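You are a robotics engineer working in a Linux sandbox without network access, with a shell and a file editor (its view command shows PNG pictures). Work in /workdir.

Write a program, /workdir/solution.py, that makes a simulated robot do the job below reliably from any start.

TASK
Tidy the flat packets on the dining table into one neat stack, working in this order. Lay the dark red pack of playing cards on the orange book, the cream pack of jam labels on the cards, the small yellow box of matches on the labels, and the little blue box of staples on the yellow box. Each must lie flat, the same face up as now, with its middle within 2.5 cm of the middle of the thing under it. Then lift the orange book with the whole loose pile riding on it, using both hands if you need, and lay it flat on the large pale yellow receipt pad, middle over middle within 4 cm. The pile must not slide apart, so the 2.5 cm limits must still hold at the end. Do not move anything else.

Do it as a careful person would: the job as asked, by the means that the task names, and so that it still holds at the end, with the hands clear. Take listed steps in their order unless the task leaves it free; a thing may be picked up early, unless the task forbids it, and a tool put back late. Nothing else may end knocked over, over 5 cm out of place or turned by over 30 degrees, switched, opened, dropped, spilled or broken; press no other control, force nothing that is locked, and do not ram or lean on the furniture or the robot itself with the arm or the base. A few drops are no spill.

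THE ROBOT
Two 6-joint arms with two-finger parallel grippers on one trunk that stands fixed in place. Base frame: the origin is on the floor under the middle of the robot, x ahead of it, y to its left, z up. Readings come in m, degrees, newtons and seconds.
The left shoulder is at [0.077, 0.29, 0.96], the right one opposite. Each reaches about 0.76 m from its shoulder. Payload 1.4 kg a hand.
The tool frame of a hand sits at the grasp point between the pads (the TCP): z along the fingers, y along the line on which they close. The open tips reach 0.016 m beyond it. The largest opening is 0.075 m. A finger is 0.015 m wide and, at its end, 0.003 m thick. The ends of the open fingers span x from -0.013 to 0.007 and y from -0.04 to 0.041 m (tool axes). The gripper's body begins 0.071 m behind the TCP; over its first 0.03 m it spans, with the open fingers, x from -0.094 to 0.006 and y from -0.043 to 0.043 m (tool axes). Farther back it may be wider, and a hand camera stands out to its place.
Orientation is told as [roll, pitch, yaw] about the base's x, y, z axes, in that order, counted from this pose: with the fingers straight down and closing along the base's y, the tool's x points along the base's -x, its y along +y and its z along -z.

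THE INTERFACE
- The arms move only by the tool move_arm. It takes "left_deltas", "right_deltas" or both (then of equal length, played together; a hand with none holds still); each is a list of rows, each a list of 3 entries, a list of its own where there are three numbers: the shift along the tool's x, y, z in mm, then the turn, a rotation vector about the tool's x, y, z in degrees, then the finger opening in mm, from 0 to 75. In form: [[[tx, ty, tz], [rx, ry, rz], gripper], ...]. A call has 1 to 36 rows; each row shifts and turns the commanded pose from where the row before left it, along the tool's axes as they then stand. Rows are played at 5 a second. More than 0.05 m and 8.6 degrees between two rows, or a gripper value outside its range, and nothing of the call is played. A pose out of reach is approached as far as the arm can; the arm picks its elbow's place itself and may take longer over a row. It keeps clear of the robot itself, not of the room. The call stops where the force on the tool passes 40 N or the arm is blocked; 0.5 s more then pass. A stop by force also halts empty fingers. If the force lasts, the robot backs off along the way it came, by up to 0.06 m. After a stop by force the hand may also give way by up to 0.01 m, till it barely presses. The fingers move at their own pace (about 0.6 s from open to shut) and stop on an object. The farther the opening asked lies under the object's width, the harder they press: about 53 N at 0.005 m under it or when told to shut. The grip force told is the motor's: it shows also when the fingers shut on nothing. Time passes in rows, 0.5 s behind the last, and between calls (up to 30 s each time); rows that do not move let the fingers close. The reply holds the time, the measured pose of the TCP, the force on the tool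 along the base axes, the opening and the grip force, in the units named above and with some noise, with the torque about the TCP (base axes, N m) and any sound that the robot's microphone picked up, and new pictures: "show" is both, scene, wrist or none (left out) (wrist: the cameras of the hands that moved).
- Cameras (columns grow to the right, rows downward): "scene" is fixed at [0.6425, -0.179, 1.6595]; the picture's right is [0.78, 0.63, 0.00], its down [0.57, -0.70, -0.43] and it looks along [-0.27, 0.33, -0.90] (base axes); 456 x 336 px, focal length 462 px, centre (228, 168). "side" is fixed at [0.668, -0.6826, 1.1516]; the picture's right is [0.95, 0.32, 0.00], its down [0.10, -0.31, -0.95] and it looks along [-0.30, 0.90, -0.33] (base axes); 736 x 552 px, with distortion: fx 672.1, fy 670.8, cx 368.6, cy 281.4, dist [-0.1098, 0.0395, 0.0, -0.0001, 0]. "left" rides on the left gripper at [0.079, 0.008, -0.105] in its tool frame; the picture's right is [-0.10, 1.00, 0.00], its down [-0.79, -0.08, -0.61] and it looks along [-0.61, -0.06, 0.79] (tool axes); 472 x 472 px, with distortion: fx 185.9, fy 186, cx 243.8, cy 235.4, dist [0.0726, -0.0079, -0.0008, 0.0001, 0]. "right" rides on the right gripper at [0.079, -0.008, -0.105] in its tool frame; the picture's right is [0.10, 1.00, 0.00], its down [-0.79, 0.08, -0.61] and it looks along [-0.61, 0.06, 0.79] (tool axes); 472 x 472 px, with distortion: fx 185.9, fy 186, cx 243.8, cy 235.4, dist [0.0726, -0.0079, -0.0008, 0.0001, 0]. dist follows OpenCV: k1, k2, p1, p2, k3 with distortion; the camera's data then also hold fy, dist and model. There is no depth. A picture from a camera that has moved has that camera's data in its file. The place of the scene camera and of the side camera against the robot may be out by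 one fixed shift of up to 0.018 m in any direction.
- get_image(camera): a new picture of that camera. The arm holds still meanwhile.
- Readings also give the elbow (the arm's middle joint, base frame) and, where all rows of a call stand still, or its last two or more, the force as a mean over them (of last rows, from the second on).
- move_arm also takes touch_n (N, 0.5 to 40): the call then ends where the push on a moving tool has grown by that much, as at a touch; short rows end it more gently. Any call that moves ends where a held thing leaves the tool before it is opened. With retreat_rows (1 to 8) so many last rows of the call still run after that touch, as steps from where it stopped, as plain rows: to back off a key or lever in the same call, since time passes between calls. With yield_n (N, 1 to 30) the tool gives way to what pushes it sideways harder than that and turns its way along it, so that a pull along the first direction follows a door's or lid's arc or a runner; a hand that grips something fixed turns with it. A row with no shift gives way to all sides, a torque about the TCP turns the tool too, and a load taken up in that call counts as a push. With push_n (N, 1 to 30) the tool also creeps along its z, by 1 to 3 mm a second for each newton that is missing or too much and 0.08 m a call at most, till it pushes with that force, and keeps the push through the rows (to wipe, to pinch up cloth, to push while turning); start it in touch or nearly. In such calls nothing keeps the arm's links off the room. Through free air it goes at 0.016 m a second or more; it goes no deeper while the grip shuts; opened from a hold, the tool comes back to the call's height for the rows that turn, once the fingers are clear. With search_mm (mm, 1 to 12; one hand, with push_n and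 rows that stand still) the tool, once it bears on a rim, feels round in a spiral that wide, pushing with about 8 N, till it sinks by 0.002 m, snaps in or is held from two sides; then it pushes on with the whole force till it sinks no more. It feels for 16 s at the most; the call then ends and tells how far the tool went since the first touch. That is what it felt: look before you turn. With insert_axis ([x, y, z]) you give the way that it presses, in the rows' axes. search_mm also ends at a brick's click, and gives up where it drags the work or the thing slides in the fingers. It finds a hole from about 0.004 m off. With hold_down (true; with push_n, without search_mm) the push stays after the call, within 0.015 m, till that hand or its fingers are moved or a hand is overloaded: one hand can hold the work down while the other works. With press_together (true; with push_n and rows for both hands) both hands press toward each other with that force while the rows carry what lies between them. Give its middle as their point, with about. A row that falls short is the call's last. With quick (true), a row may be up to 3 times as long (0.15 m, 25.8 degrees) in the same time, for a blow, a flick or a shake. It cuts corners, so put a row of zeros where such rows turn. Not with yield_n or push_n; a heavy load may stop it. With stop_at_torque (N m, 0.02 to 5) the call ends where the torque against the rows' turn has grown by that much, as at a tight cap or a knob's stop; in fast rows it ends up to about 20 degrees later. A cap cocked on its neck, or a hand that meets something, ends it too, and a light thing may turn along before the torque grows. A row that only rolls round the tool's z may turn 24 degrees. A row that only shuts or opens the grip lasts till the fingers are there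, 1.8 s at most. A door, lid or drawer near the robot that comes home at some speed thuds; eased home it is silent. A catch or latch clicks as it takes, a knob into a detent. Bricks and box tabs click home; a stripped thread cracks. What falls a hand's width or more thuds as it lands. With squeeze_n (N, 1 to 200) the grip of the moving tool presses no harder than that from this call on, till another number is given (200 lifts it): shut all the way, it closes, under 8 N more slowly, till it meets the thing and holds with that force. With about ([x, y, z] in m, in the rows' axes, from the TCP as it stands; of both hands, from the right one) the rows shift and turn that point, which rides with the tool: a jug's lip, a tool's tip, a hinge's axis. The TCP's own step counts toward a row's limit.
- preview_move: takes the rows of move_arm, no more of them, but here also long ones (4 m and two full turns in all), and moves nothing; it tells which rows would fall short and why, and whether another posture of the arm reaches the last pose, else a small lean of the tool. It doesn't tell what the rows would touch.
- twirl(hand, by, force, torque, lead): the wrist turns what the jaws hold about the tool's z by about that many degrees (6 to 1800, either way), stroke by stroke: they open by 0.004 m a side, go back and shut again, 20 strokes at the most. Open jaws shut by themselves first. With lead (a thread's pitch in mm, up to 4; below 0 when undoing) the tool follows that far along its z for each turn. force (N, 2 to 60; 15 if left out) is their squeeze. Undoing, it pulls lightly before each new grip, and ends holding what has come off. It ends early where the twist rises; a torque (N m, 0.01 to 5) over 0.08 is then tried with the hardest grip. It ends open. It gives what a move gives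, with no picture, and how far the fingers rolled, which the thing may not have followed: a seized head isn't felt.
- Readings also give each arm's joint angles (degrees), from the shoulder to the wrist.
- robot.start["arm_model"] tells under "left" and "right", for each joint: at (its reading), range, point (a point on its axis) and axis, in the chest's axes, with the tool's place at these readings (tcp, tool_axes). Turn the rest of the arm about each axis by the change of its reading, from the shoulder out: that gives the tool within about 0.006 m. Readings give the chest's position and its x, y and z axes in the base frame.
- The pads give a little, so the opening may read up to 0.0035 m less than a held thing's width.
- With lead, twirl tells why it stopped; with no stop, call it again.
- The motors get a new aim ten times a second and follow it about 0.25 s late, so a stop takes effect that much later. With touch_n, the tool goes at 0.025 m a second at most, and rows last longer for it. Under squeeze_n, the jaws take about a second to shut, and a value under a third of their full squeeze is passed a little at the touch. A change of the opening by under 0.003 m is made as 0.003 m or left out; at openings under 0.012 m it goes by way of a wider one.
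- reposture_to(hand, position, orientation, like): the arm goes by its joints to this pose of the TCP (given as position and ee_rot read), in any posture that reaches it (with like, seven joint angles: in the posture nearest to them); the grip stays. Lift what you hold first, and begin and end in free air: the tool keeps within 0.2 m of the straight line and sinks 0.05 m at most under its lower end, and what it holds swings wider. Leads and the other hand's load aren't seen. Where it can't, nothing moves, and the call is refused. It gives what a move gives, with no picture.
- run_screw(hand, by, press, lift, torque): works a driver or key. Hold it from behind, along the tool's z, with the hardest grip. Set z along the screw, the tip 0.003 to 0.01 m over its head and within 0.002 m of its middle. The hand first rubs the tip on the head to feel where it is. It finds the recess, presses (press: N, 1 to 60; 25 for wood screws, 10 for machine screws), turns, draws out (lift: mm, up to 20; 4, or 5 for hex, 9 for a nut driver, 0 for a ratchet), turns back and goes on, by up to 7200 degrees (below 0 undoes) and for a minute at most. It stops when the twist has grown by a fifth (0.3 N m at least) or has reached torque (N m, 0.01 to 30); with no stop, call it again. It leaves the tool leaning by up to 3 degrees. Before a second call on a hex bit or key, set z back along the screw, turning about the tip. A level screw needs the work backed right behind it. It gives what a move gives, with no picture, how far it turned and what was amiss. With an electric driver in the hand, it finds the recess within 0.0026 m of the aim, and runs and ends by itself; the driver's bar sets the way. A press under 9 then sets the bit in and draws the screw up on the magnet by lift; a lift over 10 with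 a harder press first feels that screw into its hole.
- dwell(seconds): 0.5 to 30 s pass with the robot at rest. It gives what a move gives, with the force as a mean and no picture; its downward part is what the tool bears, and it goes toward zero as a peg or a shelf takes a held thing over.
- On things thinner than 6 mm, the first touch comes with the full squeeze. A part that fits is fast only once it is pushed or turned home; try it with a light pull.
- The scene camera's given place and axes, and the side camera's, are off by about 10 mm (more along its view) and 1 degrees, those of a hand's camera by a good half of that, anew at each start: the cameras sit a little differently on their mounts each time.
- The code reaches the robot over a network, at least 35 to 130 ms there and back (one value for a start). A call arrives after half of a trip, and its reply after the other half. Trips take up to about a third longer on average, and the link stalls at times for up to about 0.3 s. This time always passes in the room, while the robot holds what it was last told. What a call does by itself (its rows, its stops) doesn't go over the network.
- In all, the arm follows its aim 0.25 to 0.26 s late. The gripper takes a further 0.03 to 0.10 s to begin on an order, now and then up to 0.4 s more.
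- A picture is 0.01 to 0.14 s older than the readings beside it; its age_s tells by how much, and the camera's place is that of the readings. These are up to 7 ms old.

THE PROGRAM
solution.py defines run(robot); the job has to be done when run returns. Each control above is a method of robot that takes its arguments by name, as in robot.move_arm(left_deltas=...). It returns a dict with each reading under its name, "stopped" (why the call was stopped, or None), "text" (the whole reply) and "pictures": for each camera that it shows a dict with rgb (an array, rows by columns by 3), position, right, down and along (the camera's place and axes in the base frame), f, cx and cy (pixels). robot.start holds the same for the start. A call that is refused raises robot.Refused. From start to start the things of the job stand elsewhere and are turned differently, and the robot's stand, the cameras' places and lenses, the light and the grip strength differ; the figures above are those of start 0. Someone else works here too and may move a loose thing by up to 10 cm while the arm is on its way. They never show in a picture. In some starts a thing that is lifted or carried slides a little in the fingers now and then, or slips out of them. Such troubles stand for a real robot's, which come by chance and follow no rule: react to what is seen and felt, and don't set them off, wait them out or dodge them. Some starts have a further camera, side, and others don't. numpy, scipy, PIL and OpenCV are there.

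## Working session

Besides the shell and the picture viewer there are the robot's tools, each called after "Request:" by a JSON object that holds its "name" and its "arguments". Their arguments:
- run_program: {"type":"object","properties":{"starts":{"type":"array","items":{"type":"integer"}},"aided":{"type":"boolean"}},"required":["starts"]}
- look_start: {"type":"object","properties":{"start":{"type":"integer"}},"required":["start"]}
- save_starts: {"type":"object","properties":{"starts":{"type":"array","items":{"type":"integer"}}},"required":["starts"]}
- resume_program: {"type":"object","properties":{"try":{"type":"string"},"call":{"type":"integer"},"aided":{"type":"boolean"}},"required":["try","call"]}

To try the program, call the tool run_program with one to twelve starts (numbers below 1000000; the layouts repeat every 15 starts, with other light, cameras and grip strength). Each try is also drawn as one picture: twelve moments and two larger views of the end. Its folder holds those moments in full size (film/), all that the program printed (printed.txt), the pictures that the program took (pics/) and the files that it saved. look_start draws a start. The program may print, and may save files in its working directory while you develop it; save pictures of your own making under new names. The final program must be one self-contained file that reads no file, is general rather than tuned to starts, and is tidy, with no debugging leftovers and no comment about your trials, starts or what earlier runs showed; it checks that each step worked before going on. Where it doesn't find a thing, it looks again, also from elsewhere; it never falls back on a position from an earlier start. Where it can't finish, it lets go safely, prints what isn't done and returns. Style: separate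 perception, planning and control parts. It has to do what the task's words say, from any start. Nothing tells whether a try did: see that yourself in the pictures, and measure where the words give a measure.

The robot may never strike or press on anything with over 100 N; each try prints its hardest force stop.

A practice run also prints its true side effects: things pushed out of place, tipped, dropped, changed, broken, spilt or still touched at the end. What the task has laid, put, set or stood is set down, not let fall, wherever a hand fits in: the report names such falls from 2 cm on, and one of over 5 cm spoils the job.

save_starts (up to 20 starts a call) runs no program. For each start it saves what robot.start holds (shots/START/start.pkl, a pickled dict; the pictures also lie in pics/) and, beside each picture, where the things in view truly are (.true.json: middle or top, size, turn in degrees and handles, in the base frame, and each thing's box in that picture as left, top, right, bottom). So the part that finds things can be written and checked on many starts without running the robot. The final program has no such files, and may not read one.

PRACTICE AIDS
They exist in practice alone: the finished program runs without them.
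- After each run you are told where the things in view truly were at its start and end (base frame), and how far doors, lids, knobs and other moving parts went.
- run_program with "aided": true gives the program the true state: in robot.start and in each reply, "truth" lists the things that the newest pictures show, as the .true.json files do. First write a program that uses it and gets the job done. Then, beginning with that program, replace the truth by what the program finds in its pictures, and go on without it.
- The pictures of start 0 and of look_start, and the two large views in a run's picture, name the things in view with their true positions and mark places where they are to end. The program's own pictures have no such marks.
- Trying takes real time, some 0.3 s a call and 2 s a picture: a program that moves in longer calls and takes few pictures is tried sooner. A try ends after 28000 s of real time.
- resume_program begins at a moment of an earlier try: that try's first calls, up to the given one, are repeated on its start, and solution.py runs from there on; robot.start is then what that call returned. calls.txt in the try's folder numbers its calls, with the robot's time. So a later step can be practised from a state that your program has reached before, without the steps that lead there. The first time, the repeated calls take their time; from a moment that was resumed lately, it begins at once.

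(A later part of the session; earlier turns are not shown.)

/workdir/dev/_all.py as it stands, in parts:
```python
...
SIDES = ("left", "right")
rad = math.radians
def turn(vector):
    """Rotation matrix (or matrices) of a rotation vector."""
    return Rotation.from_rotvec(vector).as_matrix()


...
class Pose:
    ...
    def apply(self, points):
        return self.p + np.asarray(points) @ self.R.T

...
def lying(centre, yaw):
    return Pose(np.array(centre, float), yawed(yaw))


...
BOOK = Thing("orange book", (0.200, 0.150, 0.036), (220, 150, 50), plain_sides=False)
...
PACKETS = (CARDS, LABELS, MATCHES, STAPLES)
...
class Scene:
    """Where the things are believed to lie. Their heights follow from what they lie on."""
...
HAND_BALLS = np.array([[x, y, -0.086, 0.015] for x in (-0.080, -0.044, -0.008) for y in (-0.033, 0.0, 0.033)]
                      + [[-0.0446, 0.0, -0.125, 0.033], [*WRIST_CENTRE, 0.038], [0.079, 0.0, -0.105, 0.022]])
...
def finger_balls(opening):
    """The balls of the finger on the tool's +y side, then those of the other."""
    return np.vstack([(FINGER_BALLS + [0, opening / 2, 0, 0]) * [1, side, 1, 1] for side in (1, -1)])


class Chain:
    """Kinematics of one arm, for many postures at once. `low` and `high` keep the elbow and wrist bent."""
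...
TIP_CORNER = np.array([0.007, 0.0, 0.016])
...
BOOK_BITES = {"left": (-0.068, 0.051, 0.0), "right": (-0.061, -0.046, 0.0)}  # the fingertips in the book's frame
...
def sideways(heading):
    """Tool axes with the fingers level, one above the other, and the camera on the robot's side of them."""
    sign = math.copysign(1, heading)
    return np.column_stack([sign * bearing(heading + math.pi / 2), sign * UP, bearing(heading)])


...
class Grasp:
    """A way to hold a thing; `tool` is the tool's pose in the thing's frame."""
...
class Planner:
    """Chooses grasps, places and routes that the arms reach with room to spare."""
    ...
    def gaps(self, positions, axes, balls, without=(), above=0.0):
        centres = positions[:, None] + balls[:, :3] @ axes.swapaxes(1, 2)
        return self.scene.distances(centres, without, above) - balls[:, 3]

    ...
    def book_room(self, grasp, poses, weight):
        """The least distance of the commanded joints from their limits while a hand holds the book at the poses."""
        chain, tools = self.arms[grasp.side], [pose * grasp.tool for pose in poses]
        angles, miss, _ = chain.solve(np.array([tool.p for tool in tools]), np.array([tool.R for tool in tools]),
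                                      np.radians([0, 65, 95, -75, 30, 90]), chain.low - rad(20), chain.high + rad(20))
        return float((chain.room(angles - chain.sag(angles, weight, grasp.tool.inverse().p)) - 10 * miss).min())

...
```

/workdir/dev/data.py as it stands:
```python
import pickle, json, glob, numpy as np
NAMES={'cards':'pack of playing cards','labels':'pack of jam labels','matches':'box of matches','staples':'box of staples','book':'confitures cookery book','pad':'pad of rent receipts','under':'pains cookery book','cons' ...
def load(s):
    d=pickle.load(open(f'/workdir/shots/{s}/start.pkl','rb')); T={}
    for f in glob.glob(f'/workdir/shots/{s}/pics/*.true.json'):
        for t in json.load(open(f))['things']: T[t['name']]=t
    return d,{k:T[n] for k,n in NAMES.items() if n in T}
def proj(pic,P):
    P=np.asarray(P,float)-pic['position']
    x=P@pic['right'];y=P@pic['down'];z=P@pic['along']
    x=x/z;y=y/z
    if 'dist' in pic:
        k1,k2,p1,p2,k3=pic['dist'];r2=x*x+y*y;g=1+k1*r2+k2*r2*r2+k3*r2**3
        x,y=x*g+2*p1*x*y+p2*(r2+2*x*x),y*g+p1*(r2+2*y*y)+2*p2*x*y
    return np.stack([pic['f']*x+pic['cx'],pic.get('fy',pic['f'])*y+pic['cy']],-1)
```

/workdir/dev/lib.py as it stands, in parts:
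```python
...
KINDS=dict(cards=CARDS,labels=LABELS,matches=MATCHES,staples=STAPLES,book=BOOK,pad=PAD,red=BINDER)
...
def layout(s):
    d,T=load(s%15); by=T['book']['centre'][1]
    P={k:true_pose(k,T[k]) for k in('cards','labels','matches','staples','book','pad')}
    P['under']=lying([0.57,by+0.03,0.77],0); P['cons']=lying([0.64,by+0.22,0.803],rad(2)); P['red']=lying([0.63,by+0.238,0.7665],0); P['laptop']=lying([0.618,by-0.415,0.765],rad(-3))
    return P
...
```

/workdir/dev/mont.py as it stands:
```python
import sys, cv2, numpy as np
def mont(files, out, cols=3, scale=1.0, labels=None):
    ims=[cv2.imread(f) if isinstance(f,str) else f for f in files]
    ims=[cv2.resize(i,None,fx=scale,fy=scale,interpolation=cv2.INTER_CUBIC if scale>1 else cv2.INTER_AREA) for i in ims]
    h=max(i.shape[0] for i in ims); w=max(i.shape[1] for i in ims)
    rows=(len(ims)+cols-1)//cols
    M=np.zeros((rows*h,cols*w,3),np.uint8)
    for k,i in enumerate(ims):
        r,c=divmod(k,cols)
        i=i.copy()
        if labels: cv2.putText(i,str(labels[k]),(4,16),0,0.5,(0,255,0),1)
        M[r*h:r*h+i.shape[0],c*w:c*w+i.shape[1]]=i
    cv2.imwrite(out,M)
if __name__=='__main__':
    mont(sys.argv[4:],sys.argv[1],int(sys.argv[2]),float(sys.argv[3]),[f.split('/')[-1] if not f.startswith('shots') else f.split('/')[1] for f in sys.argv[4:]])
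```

```bash
cd /workdir/dev && cat > k8.py <<'E'
from lib import *
def G(side,h,bite):
    ax=sideways(rad(h)); return Grasp(side,BOOK,Pose(np.array(bite)-ax@TIP_CORNER,ax),0.036)
def tipped(b,pitch,roll,dx,dy):
    R=turn(np.radians([roll,pitch,0])); piv=np.array([0.1,-0.045-dy,-0.018])
    return Pose(b.apply(piv)+[dx,dy,0]-R@piv,R)
for s in (0,1,8):
    d,_=load(s); P=layout(s); sc=Scene(); sc.poses={KINDS[k]:p for k,p in P.items() if KINDS[k] not in PACKETS}
    pl=Planner(sc,{side:Chain(d,side) for side in SIDES}); b=sc.poses[BOOK]
    print('layout',s,b.p)
    for pitch,roll,dx,dy in ((9,3,0,0),(9,3,-0.015,0),(9,3,-0.015,-0.02),(8,5,-0.015,0),(10,0,-0.015,0),(7,7,-0.015,0),(9,3,-0.03,0),(9,3,0,-0.04)):
        pose=tipped(b,pitch,roll,dx,dy)
        print(' ',(pitch,roll,dx,dy),'z',round(pose.p[2],3),'R',[(h,round(math.degrees(pl.book_room(G('right',h,BOOK_BITES['right']),[pose],6)))) for h in (70,75,80)])
        out=[]
        for h in (-35,-45,-55,-65):
            g=G('left',h,BOOK_BITES['left']); t=pose*g.tool
            gf=pl.gaps(t.p[None],t.R[None],finger_balls(0.05),[BOOK],0.76).min(); gh=pl.gaps(t.p[None],t.R[None],HAND_BALLS,[BOOK],0.76).min()
            out.append((h,round(math.degrees(pl.book_room(g,[pose],0))),round(math.degrees(pl.book_room(g,[pose],6))),'f',round(1000*gf),'h',round(1000*gh)))
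        print('        L',out)
    for name,pose in (('lifted',lying([0.59,b.p[1],0.893],0)),('lifted p4',Pose(np.array([0.59,b.p[1],0.885]),turn([0,rad(4),0]))),('mid',lying([0.605,b.p[1]+0.11,0.893],rad(-3))),('place',lying([0.617,b.p[1]+0.214,0.853],rad(-5)))):
        print('  ',name,[(h,round(math.degrees(pl.book_room(G('left',h,BOOK_BITES['left']),[pose],6)))) for h in (-35,-45,-55,-65)],'R',[(h,round(math.degrees(pl.book_room(G('right',h,BOOK_BITES['right']),[pose],6)))) for h in (70,75,80)])
E
OMP_NUM_THREADS=1 python3 k8.py
```

```text
layout 0 [ 0.57  -0.04   0.808]
  (9, 3, 0, 0) z 0.826 R [(70, 2), (75, 3), (80, 3)]
        L [(-35, 6, -4, 'f', 13, 'h', 21), (-45, 9, 0, 'f', 11, 'h', 17), (-55, 14, 6, 'f', -6, 'h', 1), (-65, 19, 12, 'f', -24, 'h', -22)]
  (9, 3, -0.015, 0) z 0.826 R [(70, -1), (75, 0), (80, -1)]
        L [(-35, 3, -7, 'f', 14, 'h', 24), (-45, 6, -3, 'f', 11, 'h', 17), (-55, 11, 3, 'f', 8, 'h', 13), (-65, 16, 9, 'f', -9, 'h', -7)]
  (9, 3, -0.015, -0.02) z 0.825 R [(70, -1), (75, 0), (80, -2)]
        L [(-35, 5, -6, 'f', 10, 'h', 23), (-45, 7, -2, 'f', 8, 'h', 16), (-55, 12, 3, 'f', 6, 'h', 12), (-65, 17, 9, 'f', -5, 'h', -6)]
  (8, 5, -0.015, 0) z 0.826 R [(70, -8), (75, -8), (80, -11)]
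        L [(-35, 4, -6, 'f', 16, 'h', 28), (-45, 8, -1, 'f', 15, 'h', 22), (-55, 13, 5, 'f', 9, 'h', 16), (-65, 20, 13, 'f', -10, 'h', -7)]
  (10, 0, -0.015, 0) z 0.825 R [(70, 10), (75, 9), (80, 4)]
        L [(-35, 1, -9, 'f', 6, 'h', 17), (-45, 3, -6, 'f', 3, 'h', 8), (-55, 7, -2, 'f', -1, 'h', 4), (-65, 11, 4, 'f', -8, 'h', -7)]
  (7, 7, -0.015, 0) z 0.825 R [(70, -15), (75, -16), (80, -19)]
        L [(-35, 5, -5, 'f', 18, 'h', 32), (-45, 10, 0, 'f', 17, 'h', 27), (-55, 16, 7, 'f', 8, 'h', 15), (-65, 23, 16, 'f', -10, 'h', -7)]
  (9, 3, -0.03, 0) z 0.826 R [(70, -4), (75, -3), (80, -4)]
        L [(-35, 0, -10, 'f', 17, 'h', 32), (-45, 3, -6, 'f', 11, 'h', 18), (-55, 8, 0, 'f', 8, 'h', 13), (-65, 13, 6, 'f', 4, 'h', 8)]
  (9, 3, 0, -0.04) z 0.824 R [(70, 3), (75, 3), (80, -1)]
        L [(-35, 9, -1, 'f', 7, 'h', 18), (-45, 11, 2, 'f', 4, 'h', 14), (-55, 15, 7, 'f', 2, 'h', 2), (-65, 20, 13, 'f', -1, 'h', -14)]
   lifted [(-35, -9), (-45, -5), (-55, 1), (-65, 7)] R [(70, 12), (75, 10), (80, 5)]
   lifted p4 [(-35, -4), (-45, 0), (-55, 5), (-65, 11)] R [(70, 15), (75, 10), (80, 5)]
   mid [(-35, -8), (-45, -1), (-55, 5), (-65, 12)] R [(70, 14), (75, 18), (80, 21)]
   place [(-35, -6), (-45, 2), (-55, 8), (-65, -2)] R [(70, 19), (75, 23), (80, 27)]
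layout 1 [ 0.57  -0.09   0.808]
  (9, 3, 0, 0) z 0.826 R [(70, 3), (75, 3), (80, -2)]
        L [(-35, 10, 0, 'f', 13, 'h', 21), (-45, 12, 3, 'f', 11, 'h', 17), (-55, 16, 7, 'f', -6, 'h', 1), (-65, 21, 13, 'f', -24, 'h', -22)]
  (9, 3, -0.015, 0) z 0.826 R [(70, 0), (75, 0), (80, -5)]
        L [(-35, 8, -3, 'f', 14, 'h', 24), (-45, 10, 0, 'f', 11, 'h', 17), (-55, 13, 5, 'f', 8, 'h', 13), (-65, 18, 10, 'f', -9, 'h', -7)]
  (9, 3, -0.015, -0.02) z 0.825 R [(70, 1), (75, 0), (80, -11)]
        L [(-35, 10, -1, 'f', 10, 'h', 23), (-45, 11, 1, 'f', 8, 'h', 16), (-55, 15, 6, 'f', 6, 'h', 12), (-65, 19, 11, 'f', -5, 'h', -6)]
  (8, 5, -0.015, 0) z 0.826 R [(70, -9), (75, -12), (80, -21)]
        L [(-35, 9, -2, 'f', 16, 'h', 28), (-45, 11, 2, 'f', 15, 'h', 22), (-55, 16, 7, 'f', 9, 'h', 16), (-65, 21, 13, 'f', -10, 'h', -7)]
  (10, 0, -0.015, 0) z 0.825 R [(70, 7), (75, 2), (80, -3)]
        L [(-35, 5, -5, 'f', 6, 'h', 17), (-45, 7, -3, 'f', 3, 'h', 8), (-55, 9, 0, 'f', -1, 'h', 4), (-65, 13, 5, 'f', -8, 'h', -7)]
  (7, 7, -0.015, 0) z 0.825 R [(70, -18), (75, -22), (80, -23)]
        L [(-35, 10, -1, 'f', 18, 'h', 32), (-45, 13, 3, 'f', 17, 'h', 27), (-55, 18, 9, 'f', 8, 'h', 15), (-65, 24, 16, 'f', -10, 'h', -7)]
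  (9, 3, -0.03, 0) z 0.826 R [(70, -3), (75, -3), (80, -9)]
        L [(-35, 5, -5, 'f', 17, 'h', 32), (-45, 7, -3, 'f', 11, 'h', 18), (-55, 11, 2, 'f', 8, 'h', 13), (-65, 15, 7, 'f', 4, 'h', 8)]
  (9, 3, 0, -0.04) z 0.824 R [(70, 3), (75, -1), (80, -20)]
        L [(-35, 14, 4, 'f', 7, 'h', 18), (-45, 16, 6, 'f', 4, 'h', 14), (-55, 19, 10, 'f', 2, 'h', 2), (-65, 23, 15, 'f', -1, 'h', -14)]
   lifted [(-35, -5), (-45, -2), (-55, 3), (-65, 10)] R [(70, 9), (75, 4), (80, -1)]
   lifted p4 [(-35, 0), (-45, 2), (-55, 7), (-65, 12)] R [(70, 8), (75, 3), (80, -2)]
   mid [(-35, -7), (-45, -1), (-55, 5), (-65, 12)] R [(70, 13), (75, 16), (80, 15)]
   place [(-35, -8), (-45, -1), (-55, 7), (-65, 4)] R [(70, 14), (75, 18), (80, 23)]
layout 8 [ 0.57  -0.14   0.808]
  (9, 3, 0, 0) z 0.826 R [(70, 2), (75, -2), (80, -22)]
        L [(-35, 16, 5, 'f', 13, 'h', 21), (-45, 17, 7, 'f', 11, 'h', 17), (-55, 20, 11, 'f', -6, 'h', 1), (-65, 24, 16, 'f', -24, 'h', -22)]
  (9, 3, -0.015, 0) z 0.826 R [(70, 2), (75, -2), (80, -22)]
        L [(-35, 13, 3, 'f', 14, 'h', 24), (-45, 14, 4, 'f', 11, 'h', 17), (-55, 17, 8, 'f', 8, 'h', 13), (-65, 21, 13, 'f', -9, 'h', -7)]
  (9, 3, -0.015, -0.02) z 0.825 R [(70, -1), (75, -6), (80, -15)]
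        L [(-35, 16, 5, 'f', 10, 'h', 23), (-45, 16, 6, 'f', 8, 'h', 16), (-55, 19, 9, 'f', 6, 'h', 12), (-65, 23, 14, 'f', -5, 'h', -6)]
  (8, 5, -0.015, 0) z 0.826 R [(70, -12), (75, -23), (80, -22)]
        L [(-35, 14, 4, 'f', 16, 'h', 28), (-45, 16, 6, 'f', 15, 'h', 22), (-55, 19, 10, 'f', 9, 'h', 16), (-65, 24, 16, 'f', -10, 'h', -7)]
  (10, 0, -0.015, 0) z 0.825 R [(70, 0), (75, -6), (80, -13)]
        L [(-35, 11, 0, 'f', 6, 'h', 17), (-45, 11, 1, 'f', 3, 'h', 8), (-55, 13, 4, 'f', -1, 'h', 4), (-65, 16, 8, 'f', -8, 'h', -7)]
  (7, 7, -0.015, 0) z 0.825 R [(70, -23), (75, -23), (80, -22)]
        L [(-35, 15, 5, 'f', 18, 'h', 32), (-45, 18, 7, 'f', 17, 'h', 27), (-55, 21, 12, 'f', 8, 'h', 15), (-65, 27, 19, 'f', -10, 'h', -7)]
  (9, 3, -0.03, 0) z 0.826 R [(70, 0), (75, -5), (80, -22)]
        L [(-35, 11, 0, 'f', 17, 'h', 32), (-45, 12, 2, 'f', 11, 'h', 18), (-55, 15, 5, 'f', 8, 'h', 13), (-65, 18, 10, 'f', 4, 'h', 8)]
  (9, 3, 0, -0.04) z 0.824 R [(70, -3), (75, -22), (80, -15)]
        L [(-35, 20, 9, 'f', 7, 'h', 18), (-45, 21, 11, 'f', 4, 'h', 14), (-55, 23, 14, 'f', 2, 'h', 2), (-65, 25, 19, 'f', -1, 'h', -14)]
   lifted [(-35, -1), (-45, 2), (-55, 7), (-65, 13)] R [(70, 3), (75, -2), (80, -7)]
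   lifted p4 [(-35, 4), (-45, 6), (-55, 10), (-65, 15)] R [(70, 2), (75, -3), (80, -10)]
   mid [(-35, -5), (-45, 0), (-55, 6), (-65, 13)] R [(70, 12), (75, 15), (80, 9)]
   place [(-35, -9), (-45, -2), (-55, 5), (-65, 10)] R [(70, 11), (75, 15), (80, 19)]
```

```bash
cd /workdir/dev && ls -la . src && cat build.sh && cat wrap.py && cat src/a_base.py
```

```text
.:
total 13444
drwxr-xr-x 4 agent agent    4096 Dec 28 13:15 .
drwxr-xr-x 7 agent agent    4096 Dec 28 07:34 ..
-rw-r--r-- 1 agent agent   86998 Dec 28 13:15 _all.py
-rw-r--r-- 1 agent agent     591 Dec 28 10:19 bite.py
-rw-r--r-- 1 agent agent     990 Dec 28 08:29 bk1.py
-rw-r--r-- 1 agent agent     886 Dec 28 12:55 bk2.py
-rwxr-xr-x 1 agent agent     200 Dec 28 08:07 build.sh
-rw-r--r-- 1 agent agent     546 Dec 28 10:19 c8.py
-rw-r--r-- 1 agent agent     792 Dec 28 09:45 ca1.py
-rw-r--r-- 1 agent agent     929 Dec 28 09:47 ca2.py
-rw-r--r-- 1 agent agent     673 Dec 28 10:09 cr.py
-rw-r--r-- 1 agent agent     680 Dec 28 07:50 crops.py
-rw-r--r-- 1 agent agent     972 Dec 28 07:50 data.py
-rw-r--r-- 1 agent agent     904 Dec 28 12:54 dump.py
-rw-r--r-- 1 agent agent    1816 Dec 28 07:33 e1.py
-rw-r--r-- 1 agent agent    1567 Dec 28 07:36 e2.py
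-rw-r--r-- 1 agent agent     644 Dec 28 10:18 ends.py
-rw-r--r-- 1 agent agent    2391 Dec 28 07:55 ev1.py
-rw-r--r-- 1 agent agent    2103 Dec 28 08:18 ev2.py
-rw-r--r-- 1 agent agent    1491 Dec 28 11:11 ev3.py
-rw-r--r-- 1 agent agent    1278 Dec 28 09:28 ex_carry.py
-rw-r--r-- 1 agent agent     755 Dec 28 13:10 ex_same.py
-rw-r--r-- 1 agent agent    2121 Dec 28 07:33 explib.py
-rw-r--r-- 1 agent agent    4196 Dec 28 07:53 fingfit.py
-rw-r--r-- 1 agent agent     784 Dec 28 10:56 fj.py
-rw-r--r-- 1 agent agent     502 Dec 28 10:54 fs.py
-rw-r--r-- 1 agent agent    1181 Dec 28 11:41 g2.py
-rw-r--r-- 1 agent agent    1120 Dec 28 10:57 held.py
-rw-r--r-- 1 agent agent   17122 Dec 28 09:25 jo.pkl
-rw-r--r-- 1 agent agent    2108 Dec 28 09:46 jo.py
-rw-r--r-- 1 agent agent   62669 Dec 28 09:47 jo2.pkl
-rw-r--r-- 1 agent agent     261 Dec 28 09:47 jo2.py
-rw-r--r-- 1 agent agent    1190 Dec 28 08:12 joints.py
-rw-r--r-- 1 agent agent     361 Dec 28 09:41 k1.py
-rw-r--r-- 1 agent agent    1440 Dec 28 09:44 k2.py
-rw-r--r-- 1 agent agent     377 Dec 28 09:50 k3.py
-rw-r--r-- 1 agent agent     630 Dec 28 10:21 k4.py
-rw-r--r-- 1 agent agent    2148 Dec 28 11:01 k5.py
-rw-r--r-- 1 agent agent     257 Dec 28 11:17 k6.py
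-rw-r--r-- 1 agent agent    1349 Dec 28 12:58 k7.py
-rw-r--r-- 1 agent agent    1794 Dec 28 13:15 k8.py
-rw-r--r-- 1 agent agent    2345 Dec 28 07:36 kin.py
-rw-r--r-- 1 agent agent    2539 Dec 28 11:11 lib.py
-rw-r--r-- 1 agent agent    3689 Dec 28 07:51 lines.py
-rw-r--r-- 1 agent agent 2422364 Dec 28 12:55 m.png
-rw-r--r-- 1 agent agent 3150512 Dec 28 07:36 m2.png
-rw-r--r-- 1 agent agent 3881397 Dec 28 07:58 m_left.png
-rw-r--r-- 1 agent agent 3242744 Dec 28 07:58 m_scene.png
-rw-r--r-- 1 agent agent     826 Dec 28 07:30 mont.py
-rw-r--r-- 1 agent agent    4851 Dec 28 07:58 o1.txt
-rw-r--r-- 1 agent agent    4833 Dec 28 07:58 o2.txt
drwxr-xr-x 6 agent agent    4096 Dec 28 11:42 old
-rw-r--r-- 1 agent agent    1703 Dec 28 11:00 pl1.py
-rw-r--r-- 1 agent agent    1387 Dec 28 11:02 pv.py
-rw-r--r-- 1 agent agent     565 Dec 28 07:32 reach.py
-rw-r--r-- 1 agent agent     929 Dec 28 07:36 reach2.py
-rw-r--r-- 1 agent agent  311521 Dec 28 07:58 res_left.pkl
-rw-r--r-- 1 agent agent  315047 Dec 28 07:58 res_scene.pkl
-rw-r--r-- 1 agent agent    1181 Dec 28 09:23 show.py
drwxr-xr-x 2 agent agent    4096 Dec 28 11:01 src
-rw-r--r-- 1 agent agent     894 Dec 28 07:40 stiff.py
-rw-r--r-- 1 agent agent    1035 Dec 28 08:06 t1.py
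-rw-r--r-- 1 agent agent     614 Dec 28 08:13 t2.py
-rw-r--r-- 1 agent agent     307 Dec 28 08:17 t3.py
-rw-r--r-- 1 agent agent     810 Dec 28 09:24 tw.py
-rw-r--r-- 1 agent agent    3175 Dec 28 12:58 wrap.py
-rw-r--r-- 1 agent agent    1406 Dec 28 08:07 x3.py
-rw-r--r-- 1 agent agent    1097 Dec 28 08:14 x4.py

src:
total 104
drwxr-xr-x 2 agent agent  4096 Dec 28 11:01 .
drwxr-xr-x 4 agent agent  4096 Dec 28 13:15 ..
-rw-r--r-- 1 agent agent  3912 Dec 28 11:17 a_base.py
-rw-r--r-- 1 agent agent 20208 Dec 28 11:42 b_perception.py
-rw-r--r-- 1 agent agent  8453 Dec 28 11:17 b_scene.py
-rw-r--r-- 1 agent agent  7791 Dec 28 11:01 c_arm.py
-rw-r--r-- 1 agent agent 13493 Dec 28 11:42 d_plan.py
-rw-r--r-- 1 agent agent 12112 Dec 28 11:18 e_hand.py
-rw-r--r-- 1 agent agent 21029 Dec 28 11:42 f_job.py
#!/bin/bash
# build.sh [extra.py ...] : development build with the recorder
cd /workdir/dev
cat src/*.py "$@" wrap.py > ../solution.py
python3 -c "import ast;ast.parse(open('../solution.py').read())"


# ---- development recorder ----
import pickle as _pickle
import traceback as _traceback

_TRUE = {CARDS: "pack of playing cards", LABELS: "pack of jam labels", MATCHES: "box of matches", STAPLES: "box of staples",
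         BOOK: "confitures cookery book", PAD: "pad of rent receipts", LOWER_BOOK: "pains cookery book", CREAM_BOOK: "conserves cookery book"}
_SHORT = {CARDS: "cards", LABELS: "labels", MATCHES: "matches", STAPLES: "staples", BOOK: "book", PAD: "pad", LOWER_BOOK: "lower", CREAM_BOOK: "cream", BINDER: "binder", LAPTOP: "laptop"}


def say(*a):
    print(f"[{len(REC.log) - 1}]", *[round(float(x), 4) if isinstance(x, float) else x for x in a], file=_LOG, flush=True)


def believe(scene):
    def err(t, p):
        c = _LAST.get(_TRUE.get(t))
        return "" if c is None else str((1000 * (p.p - c["centre"])).round()[:2].astype(int))
    say("scene", *[f"{_SHORT[t]} {p.p.round(3)} {math.degrees(p.yaw):.0f} {err(t, p)};" for t, p in scene.poses.items()])


def note(tag, hand, thing, s):
    t = {x["name"]: x for x in hand.reply.get("truth") or []}.get(_TRUE.get(thing))
    err = "" if t is None else f" err {(1000 * (s.pose.p - t['centre'])).round(1)} truetilt {t.get('tilt')}"
    _NOTES.append((tag, len(REC.log) - 1, hand.side, thing.name, s.pose.p, s.pose.R, hand.view.camera.p, hand.view.camera.R, s.quality))
    say(" ", tag, hand.side[0], _SHORT[thing], f"q {s.quality:.2f} seen {s.seen:.2f}", s.pose.p.round(3), f"yaw {math.degrees(s.pose.yaw):.0f} tilt {math.degrees(s.pose.tilt):.1f}" + err)


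class _Rec:
    def __init__(self, robot):
        self._r, self.start, self.Refused = robot, robot.start, robot.Refused
        self.old = _pickle.load(open(_REPLAY[0], "rb"))[:_REPLAY[1] + 1] if _REPLAY else []
        if self.old:
            self.start = self.old[0][2]
        self.log = [("start", {}, self.start)]

    def __getattr__(self, name):
        def call(**k):
            if len(self.log) > _MOST_CALLS:
                raise RuntimeError("too many calls")
            if len(self.log) < len(self.old):
                _, was, out = self.old[len(self.log)]
                flat = lambda d: np.array([[*r[0], *r[1], r[2]] for key in ("left_deltas", "right_deltas") for r in d.get(key, [])])
                if flat(was).shape != flat(k).shape or abs(flat(was) - flat(k)).max() > 0.05:
                    say("REPLAY DIFFERS")
            else:
                out = getattr(self._r, name)(**k)
            if out.get("pictures"):
                _LAST.update({x["name"]: x for x in out.get("truth") or []})
            self.log.append((name, dict(k, notes=_NOTES[:]), out))
            _NOTES.clear()
            return out
        return call


_NOTES, _LAST, _MOST_CALLS = [], {}, 800
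_REPLAY = globals().get('_REPLAY')
_run = run


def run(robot):
    global REC, _LOG
    np.set_printoptions(precision=3, suppress=True, linewidth=200)
    REC, _LOG = _Rec(robot), open("log.txt", "w")
    try:
        _run(REC)
    except Exception:
        say(_traceback.format_exc())
        print("crashed")
    finally:
        REC.log.append(("end", dict(notes=_NOTES[:]), {}))
        _pickle.dump(REC.log, open("rec.pkl", "wb"))
"""Stack four packets on the orange book, then lay the book with its pile on the receipt pad.

The file has four parts: geometry and the known things, perception, planning and control.
Lengths are in metres and angles in radians unless a name says otherwise.
"""
import contextlib
import copy
import functools
import itertools
import math
from dataclasses import dataclass, replace

import cv2
import numpy as np
from scipy.spatial.transform import Rotation

# ======================================================================================
# Geometry and the known things
# ======================================================================================

UP = np.array([0.0, 0.0, 1.0])
FINGERS_DOWN = np.diag([-1.0, 1.0, -1.0])
TABLE_Z = 0.75
SIDES = ("left", "right")
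rad = math.radians


def turn(vector):
    """Rotation matrix (or matrices) of a rotation vector."""
    return Rotation.from_rotvec(vector).as_matrix()


def turn_vector(matrix):
    return Rotation.from_matrix(matrix).as_rotvec()


def yawed(angle):
    return turn(np.multiply.outer(angle, UP))


def bearing(angle):
    return np.array([math.cos(angle), math.sin(angle), 0.0])


def wrap(angle, period=2 * math.pi):
    return (angle + period / 2) % period - period / 2


def flat_distance(a, b):
    return math.hypot(a[0] - b[0], a[1] - b[1])


def shrunk(vector, by):
    length = np.linalg.norm(vector)
    return vector * max(0.0, length - by) / (length + 1e-12)


@dataclass(frozen=True, eq=False)
class Pose:
    p: np.ndarray
    R: np.ndarray

    def __mul__(self, other):
        return Pose(self.p + self.R @ other.p, self.R @ other.R)

    def inverse(self):
        return Pose(-self.R.T @ self.p, self.R.T)

    def apply(self, points):
        return self.p + np.asarray(points) @ self.R.T

    def shifted(self, by):
        return Pose(self.p + by, self.R)

    def toward(self, other, part):
        swing = turn_vector(other.R @ self.R.T)
        return Pose(self.p + part * (other.p - self.p), turn(part * swing) @ self.R)

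    def angle_to(self, other):
        return float(np.linalg.norm(turn_vector(other.R @ self.R.T)))

    @property
    def yaw(self):
        return math.atan2(self.R[1, 0], self.R[0, 0])

    @property
    def tilt(self):
        return math.acos(min(1.0, self.R[2, 2]))


def lying(centre, yaw):
    return Pose(np.array(centre, float), yawed(yaw))


@dataclass(frozen=True)
class Thing:
    """A box of known size (length, width, thickness) and colour in neutral light."""
    name: str
    size: tuple
    colour: tuple
    plain_sides: bool = True

    @property
    def half(self):
        return np.array(self.size) / 2

    @property
    def thickness(self):
        return self.size[2]


CARDS = Thing("pack of playing cards", (0.090, 0.060, 0.016), (170, 72, 74))
LABELS = Thing("pack of jam labels", (0.080, 0.060, 0.008), (222, 214, 188))
MATCHES = Thing("box of matches", (0.070, 0.050, 0.020), (228, 196, 76))
STAPLES = Thing("box of staples", (0.060, 0.035, 0.015), (86, 136, 150))
BOOK = Thing("orange book", (0.200, 0.150, 0.036), (220, 150, 50), plain_sides=False)
PAD = Thing("receipt pad", (0.190, 0.100, 0.012), (220, 203, 110))
BINDER = Thing("red display book", (0.320, 0.233, 0.033), (226, 44, 42), plain_sides=False)
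LAPTOP = Thing("laptop", (0.350, 0.234, 0.030), (48, 47, 47), plain_sides=False)
LOWER_BOOK = Thing("book under the orange one", (0.200, 0.150, 0.040), (140, 100, 60), plain_sides=False)
CREAM_BOOK = Thing("book under the pad", (0.220, 0.150, 0.040), (222, 214, 188), plain_sides=False)
PACKETS = (CARDS, LABELS, MATCHES, STAPLES)
PILE = (BOOK, *PACKETS)
LARGE_THINGS = (BOOK, PAD, CREAM_BOOK, BINDER, LOWER_BOOK, LAPTOP)
THINGS = (*LARGE_THINGS, *PACKETS)
LIES_ON = {BOOK: LOWER_BOOK, PAD: CREAM_BOOK, CREAM_BOOK: BINDER}


class Setback(Exception):
    """A step did not work out; the job may still go on from what is seen next."""
```

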